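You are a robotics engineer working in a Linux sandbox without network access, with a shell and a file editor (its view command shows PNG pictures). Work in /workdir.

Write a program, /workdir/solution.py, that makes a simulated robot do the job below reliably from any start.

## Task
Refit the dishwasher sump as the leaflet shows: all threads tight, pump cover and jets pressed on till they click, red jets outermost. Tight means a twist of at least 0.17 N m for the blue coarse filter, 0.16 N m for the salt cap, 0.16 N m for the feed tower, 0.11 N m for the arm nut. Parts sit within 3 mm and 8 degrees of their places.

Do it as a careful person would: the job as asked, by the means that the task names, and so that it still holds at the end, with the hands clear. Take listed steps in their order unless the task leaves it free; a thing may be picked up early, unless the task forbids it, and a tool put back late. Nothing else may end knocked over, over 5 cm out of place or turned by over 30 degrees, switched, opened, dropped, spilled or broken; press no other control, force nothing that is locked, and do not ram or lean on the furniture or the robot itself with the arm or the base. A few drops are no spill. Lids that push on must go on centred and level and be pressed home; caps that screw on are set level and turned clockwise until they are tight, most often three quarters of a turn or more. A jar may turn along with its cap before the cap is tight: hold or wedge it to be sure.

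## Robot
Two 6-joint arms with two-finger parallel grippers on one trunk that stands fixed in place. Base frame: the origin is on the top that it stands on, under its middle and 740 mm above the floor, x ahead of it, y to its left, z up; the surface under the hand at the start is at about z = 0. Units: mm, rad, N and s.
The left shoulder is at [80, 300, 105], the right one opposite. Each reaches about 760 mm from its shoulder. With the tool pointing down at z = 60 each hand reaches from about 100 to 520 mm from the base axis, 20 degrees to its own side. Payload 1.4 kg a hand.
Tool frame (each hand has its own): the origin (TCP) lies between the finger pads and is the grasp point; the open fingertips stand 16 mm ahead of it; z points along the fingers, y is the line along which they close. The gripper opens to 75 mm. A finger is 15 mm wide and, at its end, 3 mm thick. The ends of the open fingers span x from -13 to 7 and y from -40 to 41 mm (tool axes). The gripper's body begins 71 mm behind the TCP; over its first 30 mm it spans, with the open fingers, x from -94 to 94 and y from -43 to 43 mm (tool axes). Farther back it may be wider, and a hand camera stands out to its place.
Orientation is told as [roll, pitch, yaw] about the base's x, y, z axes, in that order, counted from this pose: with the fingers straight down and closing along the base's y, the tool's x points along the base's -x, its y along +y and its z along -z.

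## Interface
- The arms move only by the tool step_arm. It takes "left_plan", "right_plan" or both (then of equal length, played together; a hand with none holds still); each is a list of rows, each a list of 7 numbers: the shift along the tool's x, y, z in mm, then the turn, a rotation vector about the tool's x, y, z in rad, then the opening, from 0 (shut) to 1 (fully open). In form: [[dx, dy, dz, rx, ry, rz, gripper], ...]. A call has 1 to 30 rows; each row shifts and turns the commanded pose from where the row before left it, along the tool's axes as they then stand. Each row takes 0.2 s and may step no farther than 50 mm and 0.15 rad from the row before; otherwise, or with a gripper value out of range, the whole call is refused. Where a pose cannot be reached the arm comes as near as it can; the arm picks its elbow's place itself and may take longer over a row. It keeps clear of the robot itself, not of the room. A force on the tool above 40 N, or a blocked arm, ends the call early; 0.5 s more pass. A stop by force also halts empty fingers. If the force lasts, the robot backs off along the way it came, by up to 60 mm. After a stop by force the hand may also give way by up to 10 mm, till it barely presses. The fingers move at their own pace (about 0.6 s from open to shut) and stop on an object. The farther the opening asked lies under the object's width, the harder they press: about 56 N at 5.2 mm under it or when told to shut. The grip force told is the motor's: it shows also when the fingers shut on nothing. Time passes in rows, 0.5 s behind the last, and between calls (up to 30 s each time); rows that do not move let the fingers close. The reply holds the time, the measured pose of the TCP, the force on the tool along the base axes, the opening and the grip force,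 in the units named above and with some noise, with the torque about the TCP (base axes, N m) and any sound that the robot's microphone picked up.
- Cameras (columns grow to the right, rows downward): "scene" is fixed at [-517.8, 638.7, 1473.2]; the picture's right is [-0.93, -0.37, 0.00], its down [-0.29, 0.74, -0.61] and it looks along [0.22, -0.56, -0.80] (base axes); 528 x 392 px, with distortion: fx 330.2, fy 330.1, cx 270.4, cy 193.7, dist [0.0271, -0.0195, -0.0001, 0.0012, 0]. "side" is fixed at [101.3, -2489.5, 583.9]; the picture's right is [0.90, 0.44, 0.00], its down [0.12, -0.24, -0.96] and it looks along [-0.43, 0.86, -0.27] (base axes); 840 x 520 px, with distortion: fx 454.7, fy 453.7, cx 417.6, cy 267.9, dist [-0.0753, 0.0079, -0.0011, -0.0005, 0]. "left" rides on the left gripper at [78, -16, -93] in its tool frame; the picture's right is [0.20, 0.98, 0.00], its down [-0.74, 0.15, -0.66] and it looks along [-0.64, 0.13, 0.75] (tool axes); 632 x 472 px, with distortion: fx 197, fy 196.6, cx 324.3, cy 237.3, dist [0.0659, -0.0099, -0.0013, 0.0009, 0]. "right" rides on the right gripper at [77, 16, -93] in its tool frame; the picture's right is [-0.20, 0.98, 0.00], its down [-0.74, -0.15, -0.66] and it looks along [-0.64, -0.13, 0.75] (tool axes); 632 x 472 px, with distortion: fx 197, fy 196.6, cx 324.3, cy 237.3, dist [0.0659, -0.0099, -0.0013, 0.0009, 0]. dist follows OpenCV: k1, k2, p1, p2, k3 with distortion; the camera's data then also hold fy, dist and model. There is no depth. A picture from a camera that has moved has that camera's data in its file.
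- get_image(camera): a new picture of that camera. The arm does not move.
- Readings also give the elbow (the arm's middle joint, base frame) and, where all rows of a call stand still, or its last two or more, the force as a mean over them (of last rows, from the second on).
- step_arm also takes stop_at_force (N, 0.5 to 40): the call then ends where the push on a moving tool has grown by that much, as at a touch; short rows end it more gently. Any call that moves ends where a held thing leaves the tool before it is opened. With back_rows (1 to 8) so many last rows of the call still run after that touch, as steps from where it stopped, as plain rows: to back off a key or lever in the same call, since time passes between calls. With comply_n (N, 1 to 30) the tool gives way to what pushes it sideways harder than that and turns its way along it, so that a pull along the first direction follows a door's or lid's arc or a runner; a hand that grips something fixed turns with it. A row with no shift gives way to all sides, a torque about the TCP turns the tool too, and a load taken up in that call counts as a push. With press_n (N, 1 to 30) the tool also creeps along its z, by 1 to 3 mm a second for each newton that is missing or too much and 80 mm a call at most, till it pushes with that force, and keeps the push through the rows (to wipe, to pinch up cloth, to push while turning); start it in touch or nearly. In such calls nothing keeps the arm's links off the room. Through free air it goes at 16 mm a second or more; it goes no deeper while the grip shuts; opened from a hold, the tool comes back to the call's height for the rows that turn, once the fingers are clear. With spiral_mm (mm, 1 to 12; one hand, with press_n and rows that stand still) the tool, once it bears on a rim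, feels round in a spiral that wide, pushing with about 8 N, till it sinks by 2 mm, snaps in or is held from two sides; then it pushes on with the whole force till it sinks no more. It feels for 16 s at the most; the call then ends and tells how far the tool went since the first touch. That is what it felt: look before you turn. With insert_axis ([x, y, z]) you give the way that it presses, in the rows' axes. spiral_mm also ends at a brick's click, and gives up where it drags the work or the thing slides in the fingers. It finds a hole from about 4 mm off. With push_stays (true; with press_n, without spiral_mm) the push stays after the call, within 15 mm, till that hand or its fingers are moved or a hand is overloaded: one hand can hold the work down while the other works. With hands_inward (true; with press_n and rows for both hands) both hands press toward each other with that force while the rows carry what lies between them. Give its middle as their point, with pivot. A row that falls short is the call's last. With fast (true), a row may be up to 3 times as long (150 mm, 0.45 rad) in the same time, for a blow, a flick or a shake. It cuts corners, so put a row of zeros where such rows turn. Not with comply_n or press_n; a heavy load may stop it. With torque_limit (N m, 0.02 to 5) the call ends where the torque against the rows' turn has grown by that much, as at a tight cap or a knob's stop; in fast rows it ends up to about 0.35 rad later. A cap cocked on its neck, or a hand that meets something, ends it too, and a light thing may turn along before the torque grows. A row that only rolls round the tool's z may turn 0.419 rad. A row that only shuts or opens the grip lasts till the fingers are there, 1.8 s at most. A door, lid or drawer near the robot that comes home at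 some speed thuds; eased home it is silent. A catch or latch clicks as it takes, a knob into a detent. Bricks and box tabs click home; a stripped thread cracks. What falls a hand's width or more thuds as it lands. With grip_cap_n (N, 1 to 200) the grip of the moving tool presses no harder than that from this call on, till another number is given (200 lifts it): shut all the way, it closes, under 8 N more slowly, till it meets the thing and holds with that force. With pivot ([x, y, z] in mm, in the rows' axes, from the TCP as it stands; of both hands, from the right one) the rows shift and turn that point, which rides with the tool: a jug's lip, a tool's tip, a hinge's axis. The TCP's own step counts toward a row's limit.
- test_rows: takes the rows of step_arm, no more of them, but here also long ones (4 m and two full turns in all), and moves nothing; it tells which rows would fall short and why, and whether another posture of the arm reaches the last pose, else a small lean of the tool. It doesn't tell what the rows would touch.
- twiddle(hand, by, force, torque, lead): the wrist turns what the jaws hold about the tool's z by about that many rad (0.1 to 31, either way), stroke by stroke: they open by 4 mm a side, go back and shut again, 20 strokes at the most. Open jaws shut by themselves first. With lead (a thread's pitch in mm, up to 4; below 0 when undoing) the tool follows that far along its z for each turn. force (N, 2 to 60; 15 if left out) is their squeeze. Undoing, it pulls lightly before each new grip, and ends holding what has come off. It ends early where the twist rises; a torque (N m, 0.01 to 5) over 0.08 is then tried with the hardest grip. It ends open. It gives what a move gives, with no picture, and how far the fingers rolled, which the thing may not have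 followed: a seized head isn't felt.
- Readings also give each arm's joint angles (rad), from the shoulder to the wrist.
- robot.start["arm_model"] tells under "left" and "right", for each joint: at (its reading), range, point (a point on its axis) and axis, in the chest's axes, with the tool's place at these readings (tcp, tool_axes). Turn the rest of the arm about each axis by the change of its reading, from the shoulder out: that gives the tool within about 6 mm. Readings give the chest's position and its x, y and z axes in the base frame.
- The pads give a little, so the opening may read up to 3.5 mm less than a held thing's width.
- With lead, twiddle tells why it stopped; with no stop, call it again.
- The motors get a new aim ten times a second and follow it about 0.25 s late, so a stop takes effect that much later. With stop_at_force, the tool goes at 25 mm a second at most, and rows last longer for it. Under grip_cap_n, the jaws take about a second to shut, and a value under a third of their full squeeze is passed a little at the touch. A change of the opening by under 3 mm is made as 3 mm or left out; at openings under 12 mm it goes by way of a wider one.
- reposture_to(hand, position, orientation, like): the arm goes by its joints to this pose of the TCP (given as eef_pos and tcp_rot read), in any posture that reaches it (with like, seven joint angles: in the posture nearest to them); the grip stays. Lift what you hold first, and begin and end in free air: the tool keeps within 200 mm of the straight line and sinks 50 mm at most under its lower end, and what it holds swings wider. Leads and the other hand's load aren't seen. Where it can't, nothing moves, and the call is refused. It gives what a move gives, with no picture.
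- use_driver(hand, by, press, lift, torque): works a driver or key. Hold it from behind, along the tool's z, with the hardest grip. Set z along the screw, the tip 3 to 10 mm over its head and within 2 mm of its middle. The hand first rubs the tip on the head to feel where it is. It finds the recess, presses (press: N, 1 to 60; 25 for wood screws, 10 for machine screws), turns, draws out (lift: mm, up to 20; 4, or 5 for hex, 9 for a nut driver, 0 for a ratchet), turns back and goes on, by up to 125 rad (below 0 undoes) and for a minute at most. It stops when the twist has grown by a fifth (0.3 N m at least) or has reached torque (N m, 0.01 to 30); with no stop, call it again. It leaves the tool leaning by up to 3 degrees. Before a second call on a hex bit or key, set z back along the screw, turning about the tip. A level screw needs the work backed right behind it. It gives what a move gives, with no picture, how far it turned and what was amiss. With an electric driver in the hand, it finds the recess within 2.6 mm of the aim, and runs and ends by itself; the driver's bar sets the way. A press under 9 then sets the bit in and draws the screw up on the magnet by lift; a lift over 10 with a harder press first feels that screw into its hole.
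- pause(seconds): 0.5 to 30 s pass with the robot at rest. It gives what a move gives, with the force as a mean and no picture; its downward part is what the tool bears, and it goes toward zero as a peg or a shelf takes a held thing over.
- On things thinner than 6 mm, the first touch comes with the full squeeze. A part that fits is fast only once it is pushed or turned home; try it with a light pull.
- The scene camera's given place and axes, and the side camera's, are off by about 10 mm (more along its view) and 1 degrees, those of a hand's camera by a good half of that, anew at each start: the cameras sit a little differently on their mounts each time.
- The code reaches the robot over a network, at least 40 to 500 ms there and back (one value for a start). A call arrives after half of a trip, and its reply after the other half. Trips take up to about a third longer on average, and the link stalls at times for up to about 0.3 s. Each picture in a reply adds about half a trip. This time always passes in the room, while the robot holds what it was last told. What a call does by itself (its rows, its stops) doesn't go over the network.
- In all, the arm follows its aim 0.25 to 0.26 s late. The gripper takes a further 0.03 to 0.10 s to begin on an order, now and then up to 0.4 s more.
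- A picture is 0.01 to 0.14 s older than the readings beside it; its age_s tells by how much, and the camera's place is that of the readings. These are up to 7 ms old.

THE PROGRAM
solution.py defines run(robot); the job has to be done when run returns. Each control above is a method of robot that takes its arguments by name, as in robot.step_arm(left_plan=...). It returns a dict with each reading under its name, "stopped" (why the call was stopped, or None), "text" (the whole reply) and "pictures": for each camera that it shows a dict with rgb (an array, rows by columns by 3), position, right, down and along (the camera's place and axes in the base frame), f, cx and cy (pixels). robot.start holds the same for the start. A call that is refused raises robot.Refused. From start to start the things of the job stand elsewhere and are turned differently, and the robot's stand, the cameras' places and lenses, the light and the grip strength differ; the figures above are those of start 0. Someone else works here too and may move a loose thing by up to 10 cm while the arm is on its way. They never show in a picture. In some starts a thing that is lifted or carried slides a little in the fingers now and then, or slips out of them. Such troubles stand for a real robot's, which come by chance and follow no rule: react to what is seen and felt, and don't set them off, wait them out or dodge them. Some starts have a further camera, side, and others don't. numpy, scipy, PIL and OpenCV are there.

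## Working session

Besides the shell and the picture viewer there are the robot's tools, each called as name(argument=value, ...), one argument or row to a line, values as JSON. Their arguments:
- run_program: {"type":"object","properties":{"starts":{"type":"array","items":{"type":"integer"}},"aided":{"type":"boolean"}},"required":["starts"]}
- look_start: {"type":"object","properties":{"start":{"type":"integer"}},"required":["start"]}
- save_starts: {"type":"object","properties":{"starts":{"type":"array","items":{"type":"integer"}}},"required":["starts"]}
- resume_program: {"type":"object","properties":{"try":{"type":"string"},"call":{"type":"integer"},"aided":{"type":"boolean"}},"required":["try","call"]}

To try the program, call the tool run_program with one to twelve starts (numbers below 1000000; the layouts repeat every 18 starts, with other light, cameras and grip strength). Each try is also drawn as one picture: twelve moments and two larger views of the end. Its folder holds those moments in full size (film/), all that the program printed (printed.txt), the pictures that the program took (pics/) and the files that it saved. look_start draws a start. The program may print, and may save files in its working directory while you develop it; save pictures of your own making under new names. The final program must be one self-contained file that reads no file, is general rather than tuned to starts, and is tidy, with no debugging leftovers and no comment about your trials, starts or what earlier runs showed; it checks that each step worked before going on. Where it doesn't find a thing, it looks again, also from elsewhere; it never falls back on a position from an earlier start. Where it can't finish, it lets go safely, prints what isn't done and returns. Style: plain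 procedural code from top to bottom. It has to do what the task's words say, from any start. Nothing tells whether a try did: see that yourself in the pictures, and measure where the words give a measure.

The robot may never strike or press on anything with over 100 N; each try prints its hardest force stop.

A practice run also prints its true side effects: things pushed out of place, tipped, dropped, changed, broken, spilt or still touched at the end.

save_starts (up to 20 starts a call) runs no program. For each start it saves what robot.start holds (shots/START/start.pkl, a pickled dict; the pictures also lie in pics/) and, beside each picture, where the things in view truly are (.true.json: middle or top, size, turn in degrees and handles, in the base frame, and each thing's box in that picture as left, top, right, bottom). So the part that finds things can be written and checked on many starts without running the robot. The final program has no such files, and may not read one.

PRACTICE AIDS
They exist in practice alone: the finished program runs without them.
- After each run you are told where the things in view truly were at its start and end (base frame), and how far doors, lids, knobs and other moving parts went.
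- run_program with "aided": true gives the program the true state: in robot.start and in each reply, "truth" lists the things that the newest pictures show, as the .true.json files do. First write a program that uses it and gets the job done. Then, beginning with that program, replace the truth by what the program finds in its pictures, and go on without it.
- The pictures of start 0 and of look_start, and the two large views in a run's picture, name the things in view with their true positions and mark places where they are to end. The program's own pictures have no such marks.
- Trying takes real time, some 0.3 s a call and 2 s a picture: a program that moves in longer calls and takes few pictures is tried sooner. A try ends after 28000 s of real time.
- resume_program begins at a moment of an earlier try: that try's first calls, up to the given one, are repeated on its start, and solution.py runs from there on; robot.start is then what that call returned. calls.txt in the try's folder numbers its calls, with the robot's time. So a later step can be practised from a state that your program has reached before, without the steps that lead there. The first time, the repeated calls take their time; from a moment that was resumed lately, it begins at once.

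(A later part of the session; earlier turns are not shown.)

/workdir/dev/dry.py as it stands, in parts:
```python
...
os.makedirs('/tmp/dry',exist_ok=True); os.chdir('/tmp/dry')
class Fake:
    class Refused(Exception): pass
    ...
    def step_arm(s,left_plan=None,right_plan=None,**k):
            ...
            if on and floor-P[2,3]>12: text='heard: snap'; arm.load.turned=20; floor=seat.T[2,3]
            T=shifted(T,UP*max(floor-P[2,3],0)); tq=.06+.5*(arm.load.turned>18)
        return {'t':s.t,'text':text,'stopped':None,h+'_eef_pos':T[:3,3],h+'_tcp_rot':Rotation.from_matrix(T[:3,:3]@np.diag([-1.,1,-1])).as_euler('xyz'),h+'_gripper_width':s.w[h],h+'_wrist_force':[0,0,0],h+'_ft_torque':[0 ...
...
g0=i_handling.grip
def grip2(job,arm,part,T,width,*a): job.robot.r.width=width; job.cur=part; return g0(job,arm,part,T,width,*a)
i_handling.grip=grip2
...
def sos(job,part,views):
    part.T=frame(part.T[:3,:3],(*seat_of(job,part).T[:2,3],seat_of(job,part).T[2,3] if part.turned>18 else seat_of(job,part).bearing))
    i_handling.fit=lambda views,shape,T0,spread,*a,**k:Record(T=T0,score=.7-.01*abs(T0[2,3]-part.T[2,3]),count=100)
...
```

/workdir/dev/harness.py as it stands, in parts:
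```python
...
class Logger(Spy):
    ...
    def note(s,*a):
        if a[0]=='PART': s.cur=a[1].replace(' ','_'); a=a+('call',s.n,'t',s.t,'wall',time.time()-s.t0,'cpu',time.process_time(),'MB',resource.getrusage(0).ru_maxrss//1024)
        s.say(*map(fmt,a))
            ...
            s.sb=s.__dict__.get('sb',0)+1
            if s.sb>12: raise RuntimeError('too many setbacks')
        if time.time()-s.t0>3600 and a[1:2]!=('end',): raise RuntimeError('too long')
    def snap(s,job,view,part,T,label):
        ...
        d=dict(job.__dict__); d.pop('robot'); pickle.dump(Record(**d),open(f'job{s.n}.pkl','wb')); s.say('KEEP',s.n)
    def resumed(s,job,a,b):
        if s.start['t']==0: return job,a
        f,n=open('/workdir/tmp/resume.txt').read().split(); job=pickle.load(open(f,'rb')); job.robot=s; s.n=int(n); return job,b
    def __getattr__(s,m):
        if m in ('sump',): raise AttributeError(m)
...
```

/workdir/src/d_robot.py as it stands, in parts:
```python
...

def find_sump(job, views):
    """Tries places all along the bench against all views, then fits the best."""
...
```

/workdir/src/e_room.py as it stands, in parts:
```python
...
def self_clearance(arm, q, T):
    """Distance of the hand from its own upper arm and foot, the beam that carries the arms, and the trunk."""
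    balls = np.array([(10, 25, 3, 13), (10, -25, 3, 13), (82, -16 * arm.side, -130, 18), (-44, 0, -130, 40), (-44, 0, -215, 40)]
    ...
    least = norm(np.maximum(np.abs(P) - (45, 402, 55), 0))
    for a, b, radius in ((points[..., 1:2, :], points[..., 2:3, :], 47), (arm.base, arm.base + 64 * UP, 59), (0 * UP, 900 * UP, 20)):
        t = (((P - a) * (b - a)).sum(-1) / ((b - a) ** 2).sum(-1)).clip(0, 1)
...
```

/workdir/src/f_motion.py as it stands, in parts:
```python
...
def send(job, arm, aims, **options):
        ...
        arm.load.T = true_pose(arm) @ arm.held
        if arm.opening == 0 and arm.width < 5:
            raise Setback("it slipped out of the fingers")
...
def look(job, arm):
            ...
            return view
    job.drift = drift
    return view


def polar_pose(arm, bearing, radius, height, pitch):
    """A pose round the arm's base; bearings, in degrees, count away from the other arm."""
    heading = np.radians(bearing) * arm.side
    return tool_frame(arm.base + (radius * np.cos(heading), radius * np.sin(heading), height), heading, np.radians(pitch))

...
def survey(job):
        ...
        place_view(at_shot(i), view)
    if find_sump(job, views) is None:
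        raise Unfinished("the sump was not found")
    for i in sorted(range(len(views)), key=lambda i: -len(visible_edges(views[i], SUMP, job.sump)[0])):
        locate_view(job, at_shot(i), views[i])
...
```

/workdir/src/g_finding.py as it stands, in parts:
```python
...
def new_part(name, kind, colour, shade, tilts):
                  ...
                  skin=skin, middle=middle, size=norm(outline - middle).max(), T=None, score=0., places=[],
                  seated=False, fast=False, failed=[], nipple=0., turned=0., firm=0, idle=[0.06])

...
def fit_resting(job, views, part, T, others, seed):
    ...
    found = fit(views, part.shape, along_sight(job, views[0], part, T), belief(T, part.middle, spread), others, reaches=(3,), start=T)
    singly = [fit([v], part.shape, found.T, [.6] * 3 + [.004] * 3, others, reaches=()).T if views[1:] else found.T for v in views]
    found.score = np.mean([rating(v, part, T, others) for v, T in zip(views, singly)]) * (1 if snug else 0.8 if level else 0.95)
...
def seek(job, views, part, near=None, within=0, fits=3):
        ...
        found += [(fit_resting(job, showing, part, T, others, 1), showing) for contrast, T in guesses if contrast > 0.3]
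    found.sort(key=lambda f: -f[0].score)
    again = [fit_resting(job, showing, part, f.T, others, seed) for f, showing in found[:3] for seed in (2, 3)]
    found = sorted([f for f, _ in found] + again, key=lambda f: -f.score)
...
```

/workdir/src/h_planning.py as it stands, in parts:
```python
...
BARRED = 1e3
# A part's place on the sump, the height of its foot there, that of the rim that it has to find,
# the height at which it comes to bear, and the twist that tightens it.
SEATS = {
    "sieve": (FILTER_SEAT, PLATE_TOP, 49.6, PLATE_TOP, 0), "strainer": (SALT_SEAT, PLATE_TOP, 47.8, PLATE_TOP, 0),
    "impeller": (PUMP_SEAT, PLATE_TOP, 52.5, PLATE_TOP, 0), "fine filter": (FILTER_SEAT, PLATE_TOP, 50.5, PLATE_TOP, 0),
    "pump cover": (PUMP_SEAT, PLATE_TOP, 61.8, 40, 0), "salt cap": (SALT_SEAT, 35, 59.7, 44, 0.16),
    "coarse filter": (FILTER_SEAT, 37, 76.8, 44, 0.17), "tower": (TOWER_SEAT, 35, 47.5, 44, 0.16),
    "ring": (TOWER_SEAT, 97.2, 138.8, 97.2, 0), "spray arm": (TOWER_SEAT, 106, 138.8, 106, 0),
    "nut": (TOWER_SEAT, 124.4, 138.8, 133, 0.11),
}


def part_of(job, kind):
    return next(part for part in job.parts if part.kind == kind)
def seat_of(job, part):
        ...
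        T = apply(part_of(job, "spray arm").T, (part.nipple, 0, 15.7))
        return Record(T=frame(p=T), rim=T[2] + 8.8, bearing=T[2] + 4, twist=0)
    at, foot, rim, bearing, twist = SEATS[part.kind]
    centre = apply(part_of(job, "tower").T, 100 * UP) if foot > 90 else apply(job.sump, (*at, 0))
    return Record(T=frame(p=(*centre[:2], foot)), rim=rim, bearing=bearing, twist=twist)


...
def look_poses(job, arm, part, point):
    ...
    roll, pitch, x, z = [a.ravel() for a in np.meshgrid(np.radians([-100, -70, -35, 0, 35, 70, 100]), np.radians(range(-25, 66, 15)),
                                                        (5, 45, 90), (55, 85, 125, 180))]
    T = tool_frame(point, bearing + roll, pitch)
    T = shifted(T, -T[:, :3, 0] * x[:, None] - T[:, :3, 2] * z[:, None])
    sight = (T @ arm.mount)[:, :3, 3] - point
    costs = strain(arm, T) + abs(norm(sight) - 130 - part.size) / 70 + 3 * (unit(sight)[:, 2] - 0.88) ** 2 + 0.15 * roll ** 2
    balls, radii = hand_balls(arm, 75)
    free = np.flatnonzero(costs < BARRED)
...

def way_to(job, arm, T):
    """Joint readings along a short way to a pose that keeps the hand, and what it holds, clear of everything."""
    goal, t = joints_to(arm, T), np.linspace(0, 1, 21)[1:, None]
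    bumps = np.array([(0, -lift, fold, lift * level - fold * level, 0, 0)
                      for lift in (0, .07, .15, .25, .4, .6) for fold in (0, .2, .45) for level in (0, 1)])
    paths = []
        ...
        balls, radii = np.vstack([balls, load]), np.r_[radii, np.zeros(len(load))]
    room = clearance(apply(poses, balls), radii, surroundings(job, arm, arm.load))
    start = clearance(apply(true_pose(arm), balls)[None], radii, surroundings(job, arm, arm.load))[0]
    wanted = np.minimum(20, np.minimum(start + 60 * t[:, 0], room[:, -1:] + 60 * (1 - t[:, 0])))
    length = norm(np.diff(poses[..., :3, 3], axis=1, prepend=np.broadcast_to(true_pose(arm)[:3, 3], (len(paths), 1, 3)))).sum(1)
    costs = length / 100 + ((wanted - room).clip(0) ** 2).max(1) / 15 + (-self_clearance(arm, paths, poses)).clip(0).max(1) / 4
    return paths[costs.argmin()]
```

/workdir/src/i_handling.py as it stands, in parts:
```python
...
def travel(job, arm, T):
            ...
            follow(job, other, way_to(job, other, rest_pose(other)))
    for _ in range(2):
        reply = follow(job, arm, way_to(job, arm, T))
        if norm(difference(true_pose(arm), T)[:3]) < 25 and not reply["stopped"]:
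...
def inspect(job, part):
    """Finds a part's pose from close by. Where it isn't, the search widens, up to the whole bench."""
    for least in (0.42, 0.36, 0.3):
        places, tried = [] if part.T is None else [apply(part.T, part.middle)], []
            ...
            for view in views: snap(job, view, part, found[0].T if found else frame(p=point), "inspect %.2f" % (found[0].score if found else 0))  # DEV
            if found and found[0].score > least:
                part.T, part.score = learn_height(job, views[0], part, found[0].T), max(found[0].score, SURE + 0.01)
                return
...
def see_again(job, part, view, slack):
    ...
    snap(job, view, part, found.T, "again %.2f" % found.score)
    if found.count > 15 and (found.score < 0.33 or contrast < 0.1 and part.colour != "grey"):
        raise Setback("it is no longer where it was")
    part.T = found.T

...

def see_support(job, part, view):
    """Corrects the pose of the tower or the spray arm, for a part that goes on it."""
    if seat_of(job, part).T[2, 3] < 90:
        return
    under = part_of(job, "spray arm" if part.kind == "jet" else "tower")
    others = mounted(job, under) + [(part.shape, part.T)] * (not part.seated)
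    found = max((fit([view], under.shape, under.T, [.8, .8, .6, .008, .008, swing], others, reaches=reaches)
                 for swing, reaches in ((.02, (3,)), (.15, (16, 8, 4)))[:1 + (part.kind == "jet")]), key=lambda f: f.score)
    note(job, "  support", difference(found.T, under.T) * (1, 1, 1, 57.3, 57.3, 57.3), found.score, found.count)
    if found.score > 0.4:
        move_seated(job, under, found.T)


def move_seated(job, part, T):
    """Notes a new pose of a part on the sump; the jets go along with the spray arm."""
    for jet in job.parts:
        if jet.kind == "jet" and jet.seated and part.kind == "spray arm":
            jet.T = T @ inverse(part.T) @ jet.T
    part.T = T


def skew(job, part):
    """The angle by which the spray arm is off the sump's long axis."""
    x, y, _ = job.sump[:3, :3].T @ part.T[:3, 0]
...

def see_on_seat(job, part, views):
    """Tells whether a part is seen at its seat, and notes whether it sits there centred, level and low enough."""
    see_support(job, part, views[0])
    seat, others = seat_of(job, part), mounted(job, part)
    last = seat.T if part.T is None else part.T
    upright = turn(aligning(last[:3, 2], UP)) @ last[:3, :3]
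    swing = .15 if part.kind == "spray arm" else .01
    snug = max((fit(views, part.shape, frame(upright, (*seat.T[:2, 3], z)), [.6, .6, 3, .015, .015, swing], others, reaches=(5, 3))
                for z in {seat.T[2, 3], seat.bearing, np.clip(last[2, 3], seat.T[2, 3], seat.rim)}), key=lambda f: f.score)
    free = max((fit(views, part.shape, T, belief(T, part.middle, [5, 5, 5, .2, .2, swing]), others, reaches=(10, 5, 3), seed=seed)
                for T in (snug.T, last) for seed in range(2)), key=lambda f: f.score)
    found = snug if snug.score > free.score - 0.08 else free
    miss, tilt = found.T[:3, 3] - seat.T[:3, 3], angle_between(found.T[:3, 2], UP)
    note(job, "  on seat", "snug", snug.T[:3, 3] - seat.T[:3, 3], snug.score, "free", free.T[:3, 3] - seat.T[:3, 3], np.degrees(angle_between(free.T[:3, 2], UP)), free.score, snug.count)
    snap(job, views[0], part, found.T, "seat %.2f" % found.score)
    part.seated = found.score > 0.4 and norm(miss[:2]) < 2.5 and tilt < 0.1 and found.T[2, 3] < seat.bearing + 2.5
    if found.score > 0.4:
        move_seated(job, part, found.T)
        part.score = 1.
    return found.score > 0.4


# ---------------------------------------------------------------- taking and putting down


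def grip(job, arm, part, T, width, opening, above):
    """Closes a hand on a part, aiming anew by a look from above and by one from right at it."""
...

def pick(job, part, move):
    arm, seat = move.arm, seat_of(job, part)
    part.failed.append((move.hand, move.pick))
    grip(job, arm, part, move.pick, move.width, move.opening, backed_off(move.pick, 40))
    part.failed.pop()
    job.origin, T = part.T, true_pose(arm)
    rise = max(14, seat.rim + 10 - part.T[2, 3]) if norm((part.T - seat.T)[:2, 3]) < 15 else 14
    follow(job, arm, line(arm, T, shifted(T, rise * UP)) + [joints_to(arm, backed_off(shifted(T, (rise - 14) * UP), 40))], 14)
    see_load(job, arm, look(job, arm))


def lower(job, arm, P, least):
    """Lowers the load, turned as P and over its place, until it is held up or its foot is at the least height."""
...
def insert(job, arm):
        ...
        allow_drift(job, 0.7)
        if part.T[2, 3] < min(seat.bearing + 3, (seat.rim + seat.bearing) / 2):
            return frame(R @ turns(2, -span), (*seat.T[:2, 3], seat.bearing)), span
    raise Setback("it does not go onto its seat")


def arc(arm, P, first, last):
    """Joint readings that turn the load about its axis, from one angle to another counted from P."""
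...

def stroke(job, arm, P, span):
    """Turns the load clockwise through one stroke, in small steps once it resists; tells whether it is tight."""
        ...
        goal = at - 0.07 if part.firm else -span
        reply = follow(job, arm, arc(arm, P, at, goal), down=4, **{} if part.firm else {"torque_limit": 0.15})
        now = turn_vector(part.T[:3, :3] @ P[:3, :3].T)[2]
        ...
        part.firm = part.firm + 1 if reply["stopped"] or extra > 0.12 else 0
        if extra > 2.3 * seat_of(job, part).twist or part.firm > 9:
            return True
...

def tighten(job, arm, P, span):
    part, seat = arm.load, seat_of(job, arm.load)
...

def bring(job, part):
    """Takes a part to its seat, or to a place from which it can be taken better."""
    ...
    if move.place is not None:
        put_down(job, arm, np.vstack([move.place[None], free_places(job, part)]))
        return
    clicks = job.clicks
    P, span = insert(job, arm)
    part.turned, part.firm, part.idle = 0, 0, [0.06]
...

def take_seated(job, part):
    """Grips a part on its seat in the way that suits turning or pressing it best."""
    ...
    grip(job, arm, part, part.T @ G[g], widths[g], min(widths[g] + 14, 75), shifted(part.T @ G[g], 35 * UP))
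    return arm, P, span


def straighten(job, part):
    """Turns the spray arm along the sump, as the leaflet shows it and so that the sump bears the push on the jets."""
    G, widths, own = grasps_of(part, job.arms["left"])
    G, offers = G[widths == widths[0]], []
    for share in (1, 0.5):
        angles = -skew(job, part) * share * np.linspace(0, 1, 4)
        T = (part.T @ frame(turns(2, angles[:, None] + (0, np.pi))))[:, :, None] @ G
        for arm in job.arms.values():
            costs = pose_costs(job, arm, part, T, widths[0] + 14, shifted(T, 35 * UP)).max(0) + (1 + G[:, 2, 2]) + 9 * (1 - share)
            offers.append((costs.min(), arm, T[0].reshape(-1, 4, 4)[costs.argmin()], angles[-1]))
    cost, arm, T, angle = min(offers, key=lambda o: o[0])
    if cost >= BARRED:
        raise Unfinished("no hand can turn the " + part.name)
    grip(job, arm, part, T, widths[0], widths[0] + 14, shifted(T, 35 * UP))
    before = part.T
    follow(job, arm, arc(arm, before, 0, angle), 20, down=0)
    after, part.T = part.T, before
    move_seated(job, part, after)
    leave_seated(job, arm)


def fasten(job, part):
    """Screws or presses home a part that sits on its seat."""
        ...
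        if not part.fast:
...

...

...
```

```bash
cd /workdir; cp -r src tmp/src_ctx4; python - <<'E'
import re
def sub(f,a,b,n=1):
    p='/workdir/'+f; s=open(p).read(); assert s.count(a)>=1,(f,a); assert n!=1 or s.count(a)==1,(f,a,s.count(a)); open(p,'w').write(s.replace(a,b))
sub('dev/harness.py',"if a[0]=='PART':","if isinstance(a[0],str) and a[0]=='PART':")
sub('dev/harness.py',"if time.time()-s.t0>3600 and a[1:2]!=('end',): raise RuntimeError('too long')","if time.time()-s.t0>5400 and a[0]=='SETBACK': raise SystemError('too long')")
sub('dev/harness.py',"if s.sb>12: raise RuntimeError('too many setbacks')","if s.sb>10: raise SystemError('too many setbacks')")
# other arm
sub('src/e_room.py','''    """Distance of the hand from its own upper arm and foot, the beam that carries the arms, and the trunk."""''',
'''    """Distance of the hand from its own upper arm and foot, the trunk, the other arm at rest and the beam that carries both."""''')
sub('src/e_room.py','''    for a, b, radius in ((points[..., 1:2, :], points[..., 2:3, :], 47), (arm.base, arm.base + 64 * UP, 59), (0 * UP, 900 * UP, 20)):''',
'''    other = arm.base - 600 * arm.side * EY
    for a, b, radius in ((points[..., 1:2, :], points[..., 2:3, :], 47), (arm.base, arm.base + 64 * UP, 59),
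                         (0 * UP, 900 * UP, 20), (other, other + 380 * UP, 72)):''')
# looks
sub('src/h_planning.py','''(5, 45, 90), (55, 85, 125, 180))]''','''(0, 30, 60), (55, 85, 125, 180))]''')
sub('src/h_planning.py','''    sight = (T @ arm.mount)[:, :3, 3] - point
    costs = strain(arm, T) + abs(norm(sight) - 130 - part.size) / 70 + 3 * (unit(sight)[:, 2] - 0.88) ** 2 + 0.15 * roll ** 2
''','''    camera = T @ arm.mount
    sight = camera[:, :3, 3] - point
    off_axis = np.arccos(-(unit(sight) * camera[:, :3, 2]).sum(1)) + np.arctan2(min(part.size, 55) + 18, norm(sight))
    costs = (strain(arm, T) + abs(norm(sight) - 130 - part.size) / 70 + 3 * (unit(sight)[:, 2] - 0.85) ** 2 + 0.15 * roll ** 2
             + 10 * (off_axis - 0.78).clip(0))
''')
sub('src/h_planning.py','''def way_to(job, arm, T):''','''def way_to(job, arm, T, caution=1):''')
sub('src/h_planning.py','''for fold in (0, .2, .45) for level in (0, 1)])''','''for fold in (0, .2, .45, -.25) for level in (0, 1)])''')
sub('src/h_planning.py','''    room = clearance(apply(poses, balls), radii, surroundings(job, arm, arm.load))
    start = clearance(apply(true_pose(arm), balls)[None], radii, surroundings(job, arm, arm.load))[0]
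    wanted = np.minimum(20, np.minimum(start + 60 * t[:, 0], room[:, -1:] + 60 * (1 - t[:, 0])))
    length = norm(np.diff(poses[..., :3, 3], axis=1, prepend=np.broadcast_to(true_pose(arm)[:3, 3], (len(paths), 1, 3)))).sum(1)
    costs = length / 100 + ((wanted - room).clip(0) ** 2).max(1) / 15 + (-self_clearance(arm, paths, poses)).clip(0).max(1) / 4
    return paths[costs.argmin()]''','''    costs = norm(np.diff(poses[..., :3, 3], axis=1)).sum(1) / 100
    for room, enough in ((clearance(apply(poses, balls), radii, surroundings(job, arm, arm.load)), 20),
                         (self_clearance(arm, paths, poses), 14 * caution)):
        wanted = np.minimum(enough, np.minimum(room[:, :1] + 60 * caution * t.T, room[:, -1:] + 60 * caution * (1 - t.T)))
        costs += ((wanted - room).clip(0) ** 2).max(1) / 15
    return paths[costs.argmin(), 1:]''')
sub('src/h_planning.py','''np.linspace(0, 1, 21)[1:, None]''','''np.linspace(0, 1, 21)[:, None]''')
sub('src/h_planning.py','''# A part's place on the sump, the height of its foot there, that of the rim that it has to find,
# the height at which it comes to bear, and the twist that tightens it.
SEATS = {
    "sieve": (FILTER_SEAT, PLATE_TOP, 49.6, PLATE_TOP, 0), "strainer": (SALT_SEAT, PLATE_TOP, 47.8, PLATE_TOP, 0),
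    "impeller": (PUMP_SEAT, PLATE_TOP, 52.5, PLATE_TOP, 0), "fine filter": (FILTER_SEAT, PLATE_TOP, 50.5, PLATE_TOP, 0),
    "pump cover": (PUMP_SEAT, PLATE_TOP, 61.8, 40, 0), "salt cap": (SALT_SEAT, 35, 59.7, 44, 0.16),
    "coarse filter": (FILTER_SEAT, 37, 76.8, 44, 0.17), "tower": (TOWER_SEAT, 35, 47.5, 44, 0.16),
    "ring": (TOWER_SEAT, 97.2, 138.8, 97.2, 0), "spray arm": (TOWER_SEAT, 106, 138.8, 106, 0),
    "nut": (TOWER_SEAT, 124.4, 138.8, 133, 0.11),
}
''','''# A part's place on the sump, the height of its foot there, that of the rim that it has to find,
# and the height at which it comes to bear before it is pressed or screwed down.
SEATS = {
    "sieve": (FILTER_SEAT, PLATE_TOP, 49.6, PLATE_TOP), "strainer": (SALT_SEAT, PLATE_TOP, 47.8, PLATE_TOP),
    "impeller": (PUMP_SEAT, PLATE_TOP, 52.5, PLATE_TOP), "fine filter": (FILTER_SEAT, PLATE_TOP, 50.5, PLATE_TOP),
    "pump cover": (PUMP_SEAT, PLATE_TOP, 61.8, 40), "salt cap": (SALT_SEAT, 35, 59.7, 44),
    "coarse filter": (FILTER_SEAT, 37, 76.8, 43), "tower": (TOWER_SEAT, 35, 47.5, 44),
    "ring": (TOWER_SEAT, 97.2, 138.8, 97.2), "spray arm": (TOWER_SEAT, 106, 138.8, 106), "nut": (TOWER_SEAT, 125, 138.8, 137),
}
# The twist, in N m, at which a thread is tight, and its pitch.
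THREADS = {"salt cap": (0.16, 3), "coarse filter": (0.17, 6), "tower": (0.16, 3), "nut": (0.11, 2)}
SUPPORTS = {"ring": "tower", "spray arm": "tower", "nut": "spray arm", "jet": "spray arm"}
''')
sub('src/h_planning.py','''        return Record(T=frame(p=T), rim=T[2] + 8.8, bearing=T[2] + 4, twist=0)
    at, foot, rim, bearing, twist = SEATS[part.kind]
    centre = apply(part_of(job, "tower").T, 100 * UP) if foot > 90 else apply(job.sump, (*at, 0))
    return Record(T=frame(p=(*centre[:2], foot)), rim=rim, bearing=bearing, twist=twist)
''','''        return Record(T=frame(p=T), rim=T[2] + 8.8, bearing=T[2] + 4)
    at, foot, rim, bearing = SEATS[part.kind]
    centre = apply(job.sump, (*at, 0))
    if part.kind in SUPPORTS:
        under = part_of(job, SUPPORTS[part.kind]).T
        centre = apply(under, (rim - under[2, 3]) * UP)
    return Record(T=frame(p=(*centre[:2], foot)), rim=rim, bearing=bearing)
''')
sub('src/h_planning.py','''    if seat.twist:
        for k''','''    if part.kind in THREADS:
        for k''')
# seek from the last known pose
sub('src/g_finding.py','''    found.sort(key=lambda f: -f[0].score)
    again''','''    if near is not None and part.T is not None and norm(apply(part.T, part.middle) - near) < 10:
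        found += [(fit_resting(job, views, part, part.T, others, seed), views) for seed in (0, 1)]
    found.sort(key=lambda f: -f[0].score)
    again''')
sub('src/g_finding.py','''    singly = [fit([v], part.shape, found.T, [.6] * 3 + [.004] * 3, others, reaches=()).T if views[1:] else found.T for v in views]''',
'''    singly = [fit([v], part.shape, found.T, [1] * 3 + [.004] * 3, others, reaches=(3,)).T if views[1:] else found.T for v in views]''')
E
python - <<'E'
p='/workdir/src/i_handling.py'; s=open(p).read()
def sub(a,b):
    global s; assert s.count(a)==1,(a,s.count(a)); s=s.replace(a,b)
def between(a,b,new):
    global s; i=s.index(a); j=s.index(b,i) if b else len(s); s=s[:i]+new+s[j:]
sub('''    for _ in range(2):
        reply = follow(job, arm, way_to(job, arm, T))''','''    for caution in (1, 2, 4):
        reply = follow(job, arm, way_to(job, arm, T, caution))''')
sub("for least in (0.42, 0.36, 0.3):","for least in (0.43, 0.4, 0.36):")
sub('''            if found and found[0].score > least:
''','''            expected = found and part.score > 0.4 and norm(apply(found[0].T, part.middle) - apply(part.T, part.middle)) < 10
            if found and found[0].score > least - 0.1 * expected:
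''')
sub('''    if found.count > 15 and (found.score < 0.33 or contrast < 0.1 and part.colour != "grey"):
        raise''','''    if found.count > 15 and (found.score < 0.33 or contrast < 0.1 and part.colour != "grey"):
        part.seated = False
        raise''')
between('def see_support','def move_seated','''def see_support(job, part, view):
    """Corrects the pose of the tower or the spray arm, for a part that goes on it."""
    if part.kind not in SUPPORTS:
        return
    under = part_of(job, SUPPORTS[part.kind])
    others = mounted(job, under) + [(part.shape, part.T)] * (part.T is not None and not part.seated)
    T0 = frame(upright(under.T), apply(job.sump, (*TOWER_SEAT, SEATS[under.kind][1])))
    prior = [1.5, 1.5, 1, .01, .01]
    tries = [fit([view], under.shape, T0, prior + [0.02], others, reaches=reaches) for reaches in ((3,), (8, 4))]
    for angle in (0, .2, -.2, .4, -.4, .7, -.7) * (under.kind == "spray arm"):
        if max(f.score for f in tries) < 0.55:
            tries.append(fit([view], under.shape, T0 @ frame(turns(2, angle)), prior + [0.1], others, reaches=(16, 8, 4)))
    found = max(tries, key=lambda f: f.score)
    note(job, "  support", difference(found.T, T0) * (1, 1, 1, 57.3, 57.3, 57.3), found.score, found.count, len(tries))
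    snap(job, view, under, found.T, "support %.2f" % found.score)
    move_seated(job, under, found.T if found.score > 0.4 else T0)


def upright(T):
    return turn(aligning(T[:3, 2], UP)) @ T[:3, :3]


''')
between('def see_on_seat','# ---------------------------------------------------------------- taking','''def see_on_seat(job, part, views):
    """Tells whether a part is seen at its seat, and notes whether it sits there centred, level and low enough."""
    see_support(job, part, views[0])
    seat, others = seat_of(job, part), mounted(job, part)
    last = seat.T if part.T is None else part.T
    swing = .15 if part.kind == "spray arm" else .01
    snug = max((fit(views, part.shape, frame(upright(last), (*seat.T[:2, 3], z)), [.8, .8, 3, .015, .015, swing], others, reaches=(5, 3))
                for z in {seat.T[2, 3], seat.bearing, np.clip(last[2, 3], seat.T[2, 3], seat.rim)}), key=lambda f: f.score)
    free = max((fit(views, part.shape, T, belief(T, part.middle, [5, 5, 5, .2, .2, swing]), others, reaches=(10, 5, 3), seed=seed)
                for T in (snug.T, last) for seed in range(2)), key=lambda f: f.score)
    found = snug if snug.score > free.score - 0.08 else free
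    depths = np.arange(-9, 10.)[:, None] * (found is free and len(views) == 1)
    feet = found.T[:3, 3] + depths * unit(found.T[:3, 3] - views[0].T[:3, 3])
    miss = norm(feet - feet.clip(seat.T[:3, 3] - 2 * UP, (*seat.T[:2, 3], seat.bearing + 1))).min()
    note(job, "  on seat", "snug", snug.T[:3, 3] - seat.T[:3, 3], snug.score, "free", free.T[:3, 3] - seat.T[:3, 3], np.degrees(angle_between(free.T[:3, 2], UP)), free.score, snug.count, "miss", miss)
    snap(job, views[0], part, found.T, "seat %.2f" % found.score)
    part.seated = found.score > 0.4 and miss < 2.8 and angle_between(found.T[:3, 2], UP) < 0.12
    if found.score > 0.4:
        move_seated(job, part, snug.T if part.seated else found.T)
        part.score = 1.
    return found.score > 0.4


''')
between('def grip(','def pick(','''def close_on(job, arm, part, G, width, tolerance=1.5):
    """Brings the open hand to the grasp G on a part, and shuts it."""
    opening = arm.opening
    settle(job, arm, part.T @ G, 8 * UP, tolerance, 3)
    miss = apply(inverse(true_pose(arm)), apply(part.T @ G, 8 * UP)) - 8 * UP
    if norm(miss) > 5.5:
        raise Setback("the hand did not get down to it")
    set_grip(job, arm, 0)
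    note(job, "  grip", arm.name, "miss", miss, "width", arm.width, width, "F", arm.force)
    if not -5.8 < arm.width - width < 2.5:
        set_grip(job, arm, opening)
        raise Setback("the fingers did not close on it as they should")
    arm.load, arm.held = part, shifted(inverse(G), miss * (1, 0, 1))


def grip(job, arm, part, T, width, opening, above):
    """Closes a hand on a part, aiming anew by a look from above and by one from right at it."""
    G, arm.opening = inverse(part.T) @ T, opening
    travel(job, arm, above)
    see_again(job, part, look(job, arm), 2 if part.seated else 6)
    glide(job, arm, part.T @ G, 12)
    if not part.seated:
        see_again(job, part, look(job, arm), 2.5)
    close_on(job, arm, part, G, width)


def held_down(job, arm):
    """Tells by a light pull whether the load is fast to what it sits on."""
    follow(job, arm, [arm.q], down=0)
    T = true_pose(arm)
    glide(job, arm, shifted(T, 7 * UP), down=0)
    note(job, "    pull", (true_pose(arm) - T)[:3, 3], "F", arm.force)
    return true_pose(arm)[2, 3] < T[2, 3] + 2.5


def lift(job, arm):
    """Raises the load clear of what it rests on, and sees how it lies in the fingers."""
    part, seat = arm.load, seat_of(job, arm.load)
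    on_seat = norm((part.T - seat.T)[:2, 3]) < 15
    if on_seat and part.T[2, 3] < seat.rim + 3 and held_down(job, arm):
        part.seated = True
        let_go(job, arm, lambda T: shifted(T, 35 * UP))
        raise Setback("it has caught on its seat")
    part.seated, T = False, true_pose(arm)
    rise = max(14, seat.rim + 10 - part.T[2, 3]) if on_seat else 14
    follow(job, arm, line(arm, T, shifted(T, rise * UP)) + [joints_to(arm, backed_off(shifted(T, (rise - 14) * UP), 40))], 14)
    see_load(job, arm, look(job, arm))


''')
between('def pick(','def lower(','''def pick(job, part, move):
    part.failed.append((move.hand, move.pick))
    grip(job, move.arm, part, move.pick, move.width, move.opening, backed_off(move.pick, 40))
    job.origin = part.T
    lift(job, move.arm)
    part.failed.pop()


''')
sub('''        if part.T[2, 3] < min(seat.bearing + 3, (seat.rim + seat.bearing) / 2):
            return frame(R @ turns(2, -span), (*seat.T[:2, 3], seat.bearing)), span
''','''        if part.T[2, 3] < seat.bearing + 3:
            part.seated = True
            return frame(R @ turns(2, -span), (*seat.T[:2, 3], min(part.T[2, 3], seat.bearing))), span
''')
between('def arc(','def stroke(','''def arc(arm, P, G, first, last):
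    """Joint readings that take the grasp G round a part's axis, from one angle to another counted from its pose P."""
    return joints_to(arm, P @ frame(turns(2, np.linspace(first, last, int(abs(last - first) / 0.1) + 2)[1:])) @ G)


''')
sub('''arc(arm, P, at, goal), down=4''','''arc(arm, P, inverse(arm.held), at, goal), down=4''')
sub('''if extra > 2.3 * seat_of(job, part).twist or''','''if extra > 2.3 * THREADS[part.kind][0] or''')
between('def tighten(','def bring(','''def tighten(job, arm, P, span, G, width):
    """Screws the load down stroke by stroke; tells whether it has come up tight."""
    part, seat = arm.load, seat_of(job, arm.load)
    pitch = THREADS[part.kind][1]
    for count in range(int(((seat.bearing - seat.T[2, 3]) / pitch + 1.5) * np.pi / span)):
        if stroke(job, arm, P, span):
            return True
        follow(job, arm, [arm.q], down=1)
        P[2, 3] = max(P[2, 3] - pitch * span / np.pi, seat.T[2, 3] - 1)
        arm.load, part.T = None, P @ frame(turns(2, span))
        set_grip(job, arm, min(width + 12, 75))
        follow(job, arm, arc(arm, P, G, -span, span), 46)
        if count % 5 == 3:
            see_again(job, part, look(job, arm), 1)
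            P[:3, 3] = part.T[:3, 3]
            part.T = P @ frame(turns(2, span))
        close_on(job, arm, part, G, width, 2)
    return False


def press_home(job, arm):
    """Pushes the load down harder and harder; tells whether it has clicked."""
    part, clicks, q = arm.load, job.clicks, arm.q
    for force in (9, 14, 19, 24, 30):
        follow(job, arm, [q], down=force)
        note(job, "    press", force, (part.T - seat_of(job, part).T)[:3, 3], "F", arm.force, job.clicks - clicks)
        if job.clicks > clicks:
            return True
    return False


def leave_seated(job, arm):
    """Lets go of the load on its seat, and makes sure that it sits there, in doubt from two more sides."""
    part = arm.load
    let_go(job, arm, lambda T: shifted(T, 35 * UP))
    allow_drift(job, 1.5 if part.kind in THREADS else 0.5)
    see_on_seat(job, part, [look(job, arm)])
    if not part.seated:
        see_on_seat(job, part, views_of(job, part, apply(seat_of(job, part).T, part.middle)))
    if not part.seated:
        part.fast = False
        raise Setback("it does not sit on its seat")


def seat_load(job, arm):
    """Puts the load on its seat, starts its thread or presses it home, and lets go."""
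    part, clicks = arm.load, job.clicks
    P, span = insert(job, arm)
    part.turned, part.firm, part.idle = 0, 0, [0.06]
    if part.kind in THREADS:
        stroke(job, arm, P, span)
    elif part.kind in ("pump cover", "jet"):
        part.fast = job.clicks > clicks or true_pose(arm)[2, 2] < -0.65 and press_home(job, arm)
    leave_seated(job, arm)


''')
between('''    clicks = job.clicks
    P, span = insert''','def take_seated','''    seat_load(job, arm)


''')
sub('''        put_down(job, arm, np.vstack([move.place[None], free_places(job, part)]))
        return
    seat_load(job, arm)''','''        put_down(job, arm, np.vstack([move.place[None], free_places(job, part)]))
    else:
        seat_load(job, arm)''')
sub('''    return arm, P, span


def straighten''','''    P[:3, 3] = part.T[:3, 3]
    return arm, P, span, G[g], widths[g]


def straighten''')
between('def straighten','def recover','''def straighten(job, part):
    """Turns the spray arm by a nipple or a jet until it lies along the sump, which then bears the push on the jets."""
    jets = {jet.nipple: jet for jet in job.parts if jet.kind == "jet" and jet.seated}
    G = grasps_of(part_of(job, "jet"), job.arms["left"])[0]
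    G, offers = (SPINS[:, None] @ G[G[:, 2, 2] < -0.6][::2]).reshape(-1, 4, 4), []
    for x, share, arm in [(x, share, arm) for x in NIPPLES for share in (1, 0.5) for arm in job.arms.values()]:
        angles, width = -skew(job, part) * share * np.linspace(0, 1, 3), 15.8 if x in jets else 7.6
        T = (part.T @ frame(turns(2, angles)) @ frame(p=(x, 0, 15.7 if x in jets else 14.7)))[:, None] @ G
        costs = pose_costs(job, arm, jets.get(x), T, width + 14, shifted(T, 35 * UP)).max(0) + G[:, 2, 2]
        offers.append((costs.min() + 9 * (1 - share) + 60 / abs(x), arm, T[0, costs.argmin()], angles[-1], width))
    cost, arm, T, angle, width = min(offers, key=lambda o: o[0])
    if cost > BARRED / 2:
        raise Setback("no hand can turn it")
    note(job, "  straighten", arm.name, cost, np.degrees(angle), T[:3, 3])
    grip(job, arm, part, T, width, width + 14, shifted(T, 35 * UP))
    before = part.T
    follow(job, arm, arc(arm, before, inverse(arm.held), 0, angle), 14, down=0)
    after, part.T = part.T, before
    move_seated(job, part, after)
    leave_seated(job, arm)


def fasten(job, part):
    """Screws or presses home a part that sits on its seat. One that stays loose is set on anew."""
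    seat = seat_of(job, part)
    if part.kind == "spray arm":
        part.fast = abs(skew(job, part)) < 0.08
        if not part.fast:
            straighten(job, part)
    elif part.kind in THREADS or part.kind in ("pump cover", "jet"):
        arm, *hold = take_seated(job, part)
        done = tighten(job, arm, *hold) if part.kind in THREADS else press_home(job, arm) or held_down(job, arm)
        if not done:
            lift(job, arm)
            seat_load(job, arm)
            return
        leave_seated(job, arm)
        part.fast = part.T[2, 3] < seat.T[2, 3] + 3 + 1.5 * part.rounds
        part.firm, part.rounds = 1, part.rounds + 1
    else:
        part.fast = True


''')
between('def recover','def drop_gently','''def recover(job):
    """Frees both hands after a setback; what they still hold is put down."""
    for arm in job.arms.values():
        part = arm.load
        if part and arm.width > 5 and not part.seated:
            for way in (lay_aside, drop_gently):
                try:
                    if arm.load and arm.width > 5:
                        way(job, arm)
                except Setback:
                    pass
        if arm.load:
            arm.load = None
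            if not part.seated:
                part.score, part.T = 0., rested(job, part, part.T)
            set_grip(job, arm, max(arm.width + 12, 30))
        if true_pose(arm)[2, 3] < 190:
            glide(job, arm, backed_off(true_pose(arm), 35), 12)


def lay_aside(job, arm):
    if arm.load.T[2, 3] < seat_of(job, arm.load).rim + 10:
        lift(job, arm)
    put_down(job, arm, np.vstack([free_places(job, arm.load), job.origin[None]]))


''')
open(p,'w').write(s)
p='/workdir/src/g_finding.py'; s=open(p).read(); sub("firm=0, idle","firm=0, rounds=0, idle"); open(p,'w').write(s)
E
cd dev; sed -n 1,30p p1.py
```

```text
from dbg import *
from h_planning import *
J=pickle.load(open('../tmp/jobs.pkl','rb'))
def home(arm): arm.q=joints_to(arm,polar_pose(arm,45,280,240,20))
for s in map(int,sys.argv[1:]):
    job=J[s]; job.board=job.sump
    for a in job.arms.values(): home(a); a.load=None; a.opening=a.width=75
    nip=[-68.2,68.2,-125.4,125.4]
    for part in job.parts:
        if part.kind=='jet': part.nipple=nip.pop(0)
        if part.T is None: continue
        out=''; t0=time.time()
        lc=[look_poses(job,a,part,apply(part.T,part.middle))[1] for a in job.arms.values()]
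        for k in range(5):
            p=plan(job,part,7); gap=7
            if p is None: p=plan(job,part,3.5); gap=3.5
            if p is None: out+=' NONE <<<<<'; break
            lean=np.degrees(np.arctan2(-p.G[0,2],-p.G[2,2]))
            out+=' | %s%s c%.1f lean%.0f w%.0f'%(p.arm.name[0],'!'*(gap<7),p.cost,lean,p.width)
            if p.place is None:
                T,c,span=seat_costs(job,p.arm,part,p.G[None],p.width); part.T=T[0]; out+=' seat c%.1f span%.0f'%(c[0],np.degrees(span[0])); break
            part.T=p.place; out+=' -> %s t%.0f'%(p.place[:2,3].round(),np.degrees(angle_between(p.place[:3,2],UP)))
        if part.kind!='jet' or p is None: part.T=frame(part.T[:3,:3] if p else np.eye(3),seat_of(job,part).T[:3,3])
        print(s,part.name.ljust(14),'look',np.round(lc,1),out,'%.1fs'%(time.time()-t0))
```

```bash
cd /workdir; awk '/PART salt strainer/,/PART imp/' runs/015_start23/log.txt | grep -E "#|SETB" | cut -c1-130 | sed 's/  */ /g' | head -20; grep -h "    sump [1-9]" runs/015_start*/log.txt | head; grep -h "    sump 0" runs/015_start*/log.txt | awk '$3>=80{n++; if($4<0.45) b++; if($3>=250) m++} END{print n,b,m}'
```

```text
 #9 p23 inspect 0.45: mine-true [0.7 -2.2 -1.2] true [343.0, -55.0, 24.0] tilt 0 yaw -90.0 [11.0, 36.0]
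 #10 p23 inspect 0.45: mine-true [0.7 -2.2 -1.2] true [343.0, -55.0, 24.0] tilt 0 yaw -90.0 [11.0, 36.0]
 #11 p24 again 0.01: mine-true [61.1 -52.3 -0.9] true [283.0, -6.0, 24.0] tilt 0 yaw -97.0 [11.0, 36.0]
SETBACK salt strainer it is no longer where it was
 #12 p26 inspect 0.00: mine-true [60.8 -50.9 11.3] true [283.0, -6.0, 24.0] tilt 0 yaw -97.0 [11.0, 36.0]
 #13 p26 inspect 0.00: mine-true [60.8 -50.9 11.3] true [283.0, -6.0, 24.0] tilt 0 yaw -97.0 [11.0, 36.0]
 #14 p28 inspect 0.00: mine-true [256.7 380.5 6.5] true [283.0, -6.0, 24.0] tilt 0 yaw -97.0 [11.0, 36.0]
 #15 p28 inspect 0.00: mine-true [256.7 380.5 6.5] true [283.0, -6.0, 24.0] tilt 0 yaw -97.0 [11.0, 36.0]
 #16 p30 inspect 0.12: mine-true [239.5 481.2 -2.8] true [283.0, -6.0, 24.0] tilt 0 yaw -97.0 [11.0, 36.0]
 #17 p30 inspect 0.12: mine-true [239.5 481.2 -2.8] true [283.0, -6.0, 24.0] tilt 0 yaw -97.0 [11.0, 36.0]
 #18 p32 inspect 0.15: mine-true [-206.5 392.8 -7.8] true [283.0, -6.0, 24.0] tilt 0 yaw -97.0 [11.0, 36.0]
 #19 p32 inspect 0.15: mine-true [-206.5 392.8 -7.8] true [283.0, -6.0, 24.0] tilt 0 yaw -97.0 [11.0, 36.0]
 #20 p46 inspect 0.59: mine-true [0.1 -0.9 -0.8] true [283.0, -6.0, 24.0] tilt 0 yaw -97.0 [11.0, 36.0]
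 #21 p46 inspect 0.59: mine-true [0.1 -0.9 -0.8] true [283.0, -6.0, 24.0] tilt 0 yaw -97.0 [11.0, 36.0]
 #22 p47 again 0.71: mine-true [-4.4 -5.8 3.1] true [283.0, -6.0, 24.0] tilt 0 yaw -97.0 [11.0, 36.0]
 #23 p48 again 0.68: mine-true [-3.2 -5.1 3.1] true [283.0, -6.0, 24.0] tilt 0 yaw -97.0 [11.0, 36.0]
 #24 p49 load 0.56: mine-true [-1.1 -2.8 1.6] true [279.0, -13.0, 64.0] tilt 0 yaw -97.0 [51.0, 76.0]
 #25 p50 load 0.54: mine-true [3.6 1.3 -1.2] true [436.0, 64.0, 71.0] tilt 0 yaw -113.0 [59.0, 84.0]
 #26 p51 seat 0.81: mine-true [1.0 -0.5 -0.6] true [435.0, 60.0, 48.0] tilt 0 yaw -113.0 [35.0, 60.0]
889 4 220
```

```bash
cd /workdir; cat > dev/ed.py <<'E'
class F:
    def __init__(s,f): s.p='/workdir/'+f; s.s=open(s.p).read()
    def sub(s,a,b,n=1):
        assert s.s.count(a)==n,(s.p,a,s.s.count(a)); s.s=s.s.replace(a,b); s.w(); return s
    def between(s,a,b,new):
        i=s.s.index(a); j=s.s.index(b,i) if b else len(s.s); s.s=s.s[:i]+new+s.s[j:]; s.w(); return s
    def w(s): open(s.p,'w').write(s.s)
E
cd dev; python - <<'E'
from ed import F
f=F('src/d_robot.py')
f.between('def find_sump',None,'''def find_sump(views, places):
    """Tries places for the sump against all views and fits the best; None where it is not seen."""
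    def merit(view, T):
        P, tangent = visible_edges(view, SUMP, T, pixels=5.)
        return len(P) * max(best_shift(view, *edge_geometry(view, T, P, tangent)[:2], 24)[1] - 0.25, 0) if len(P) > 50 else 0

    merits = np.array([[merit(view, T) for view in views] for T in places])
    tries = []
    for i in np.argsort(-merits.sum(1))[:3]:
        for k in np.argsort(-merits[i])[:2]:
            view = views[k]
            found = fit([view], SUMP, places[i], [40, 40, 15, .06, .06, .08], shift=30, reaches=(14, 8, 4))
            tries.append(((found.score - 0.35) * found.count, found, view))
    _, found, view = max(tries, key=lambda t: t[0])
    if found.score < 0.45 or found.count < 80:
        return None
    level = swung(found.T, view.T[:3, 3], aligning(found.T[:3, 2], UP))
    return shifted(level, -level[2, 3] * UP)
''')
f=F('src/f_motion.py')
f.sub('''        if arm.opening == 0 and arm.width < 5:''','''        if arm.opening == 0 and (arm.width < 3 or "left the tool" in reply["text"]):''')
f.sub('''    job.drift = drift
    return view
''','''    job.drift = drift
    T = find_sump([view], [shifted(job.sump, (x, y, 0)) for x in range(-90, 91, 45) for y in range(-90, 91, 45)])
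    if T is not None and norm((T - job.sump)[:3, 3]) > 15:
        move_sump(job, T)
        allow_drift(job, 6)
        locate_view(job, arm, view)
    return view
''')
f.sub('''    if find_sump(job, views) is None:
        raise Unfinished("the sump was not found")
''','''    T = find_sump(views, [frame(p=(x, y, 0)) for x in (350, 410) for y in range(-160, 361, 40)])
    if T is None:
        raise Unfinished("the sump was not found")
    job.sump = job.board = frame(p=swung(T, arm_eye, turn_vector(T[:3, :3].T))[:3, 3])
''')
E
sed -n '/^def find_sump/,$p' ../tmp/src_ctx4/d_robot.py | tail -5
```

```text
    if found.score < 0.45:
        return None
    eye = view.T[:3, 3]
    job.sump = job.board = frame(p=swung(found.T, eye, turn_vector(found.T[:3, :3].T))[:3, 3] * (1, 1, 0))
    return found
```

```bash
cd /workdir/dev; python - <<'E'
from ed import F
f=F('src/d_robot.py')
f.sub('''aligning(found.T[:3, 2], UP))''','''turn_vector(places[0][:3, :3] @ found.T[:3, :3].T))''')
f=F('src/f_motion.py')
f.sub("allow_drift(job, 6)\n        locate","allow_drift(job, 20)\n        locate")
f.between('''    T = find_sump(views, [frame''','''    for i in sorted''','''    job.sump = job.board = find_sump(views, [frame(p=(x, y, 0)) for x in (350, 410) for y in range(-160, 361, 40)])
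    if job.sump is None:
        raise Unfinished("the sump was not found")
''')
f=F('src/i_handling.py')
f.sub("views_of(job, part, apply(seat_of(job, part).T, part.middle)))","views_of(job, part, apply(seat_of(job, part).T, part.middle)) or [look(job, arm)])")
f.sub("3 + 1.5 * part.rounds","3 + 1.5 * part.checked").sub("part.firm, part.rounds = 1, part.rounds + 1","part.firm, part.checked = 1, True")
f.sub("arm.width > 5","arm.width > 3",2)
f.sub("part.score, part.T = 0., rested(job, part, part.T)","part.score, part.T, part.places = 0., rested(job, part, part.T), []")
f.sub('''    for angle in (0, .2, -.2, .4, -.4, .7, -.7) * (under.kind == "spray arm"):''','''    for angle in sorted(np.arange(-7, 9) * np.pi / 16, key=abs) * (under.kind == "spray arm"):''')
F('src/g_finding.py').sub("rounds=0","checked=False")
f=F('src/j_job.py')
f.between('def install',None,'''def install(job, part):
    note(job, "PART", part.name)
    for _ in range(14):
        if part.seated and part.fast:
            return
        try:
            (fasten if part.seated else bring)(job, part)
        except Setback as setback:
            print(part.name + ":", setback)
            note(job, "SETBACK", part.name, setback)
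            recover(job)
    raise Unfinished("the " + part.name + " could not be fitted")


def find_all(job):
    views = survey(job)
    for arm in job.arms.values():
        learn_grey(job, arm, views)
    find_parts(job, views, job.parts)


def fit_all(job):
    spray_arm, jets = part_of(job, "spray arm"), [part for part in job.parts if part.kind == "jet"]
    for part in job.parts:
        job.robot.keep(job)  # DEV
        if part.kind == "jet" and not part.seated:
            spray_arm.fast = abs(skew(job, spray_arm)) < 0.2
            install(job, spray_arm)
            free = [x for x in NIPPLES if (abs(x) > 100) == (part.colour == "red") and x not in [j.nipple for j in jets if j.seated]]
            part.nipple = min(free, key=lambda x: apply(spray_arm.T, x * EX)[1])
        install(job, part)
    job.robot.keep(job)  # DEV
    spray_arm.fast = False
    install(job, spray_arm)


def park(job):
    recover(job)
    for arm in job.arms.values():
        arm.opening = 75
        follow(job, arm, way_to(job, arm, rest_pose(arm)) if job.sump is not None else [joints_to(arm, rest_pose(arm))])


def run(robot):
    job = Record(robot=robot, arms={hand: new_arm(robot.start, hand) for hand in ("left", "right")},
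                 parts=[new_part(*entry) for entry in PARTS], sump=None, board=None, drift=np.zeros((6, 6)), clicks=0, origin=None)
    job = robot.resumed(job)  # DEV
    try:
        if job.sump is None: find_all(job)  # DEV
        # FINAL find_all(job)
        fit_all(job)
        print("The sump is refitted.")
    except Exception as trouble:
        note(job, "TRACE", __import__("traceback").format_exc())
        print("Stopped:", trouble)
        print("Not done:", ", ".join(part.name for part in job.parts if not (part.seated and part.fast)))
    try:
        park(job)
    except (Setback, robot.Refused) as trouble:
        print("The hands are not parked:", trouble)
''')
f=F('dev/harness.py')
f.between("    def resumed","    def __getattr__",'''    def resumed(s,job):
        if s.start['t']==0: return job
        w=open('/workdir/tmp/resume.txt').read().split('\\n'); f,n=w[0].split(); job=pickle.load(open(f,'rb')); job.robot=s; s.n=int(n)
        for p in job.parts:
            for k,v in new_part(*PARTS[0]).__dict__.items(): p.__dict__.setdefault(k,v)
        exec('\\n'.join(w[1:]),globals(),dict(job=job,start=s.start)); return job
''')
f=F('dev/dry.py')
f.sub("def grip2(job,arm,part,T,width,*a): job.robot.r.width=width;","def grip2(job,arm,part,T,width,*a): job.robot.r.width=width;")
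E
time python dry.py 4 2>&1 | tail -5; grep -E "SETBACK|TOUCH|straighten" /tmp/dry/log.txt | sort | uniq -c | head
```

```text
UNF the coarse filter could not be fitted
4 calls 1005 pics 117 t 1907 cpu 58 touch 10
      1    TOUCH -5.1
      1    TOUCH -5.2
      3    TOUCH -5.3
      5    TOUCH -5.4
real	0m58.924s
user	1m11.062s
sys	0m0.364s
```

```bash
cd /workdir/dev; python - <<'E'
from ed import F
f=F('dev/dry.py')
f.sub("class Fake:","def full(job,p): s=seat_of(job,p); return (s.bearing-s.T[2,3])/THREADS[p.kind][1]*6.28 if p.kind in THREADS else 18\nclass Fake:")
f.sub("arm.load.turned>18","arm.load.turned>full(s.job,arm.load)").sub("part.turned>18","part.turned>full(job,part)")
E
time python dry.py 4 2>&1 | tail -5; grep -E "SETBACK|TOUCH|straighten" /tmp/dry/log.txt | sort | uniq -c | head -20;  python -c "
import pickle; print(list(pickle.load(open('../tmp/jobs.pkl','rb'))))"
```

```text
4 calls 628 pics 154 t 979 cpu 76 touch 67
      5    TOUCH -5.0
      5    TOUCH -5.1
      3    TOUCH -5.2
      6    TOUCH -5.3
      8    TOUCH -5.4
      3    TOUCH -5.5
      2    TOUCH -5.6
      1    TOUCH -5.8
      5    TOUCH -5.9
      4    TOUCH -6.1
      1    TOUCH -6.5
      1    TOUCH -6.6
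      2    TOUCH -6.8
      1    TOUCH -7.0
      1    TOUCH -7.1
      1    TOUCH -7.3
      1    TOUCH -7.4
      2    TOUCH -7.6
      1    TOUCH -7.7
      1    TOUCH -7.9
[1, 2, 4, 5, 6, 7, 11, 12, 13, 14, 16, 17]
real	1m16.893s
user	1m52.695s
sys	0m0.694s
```

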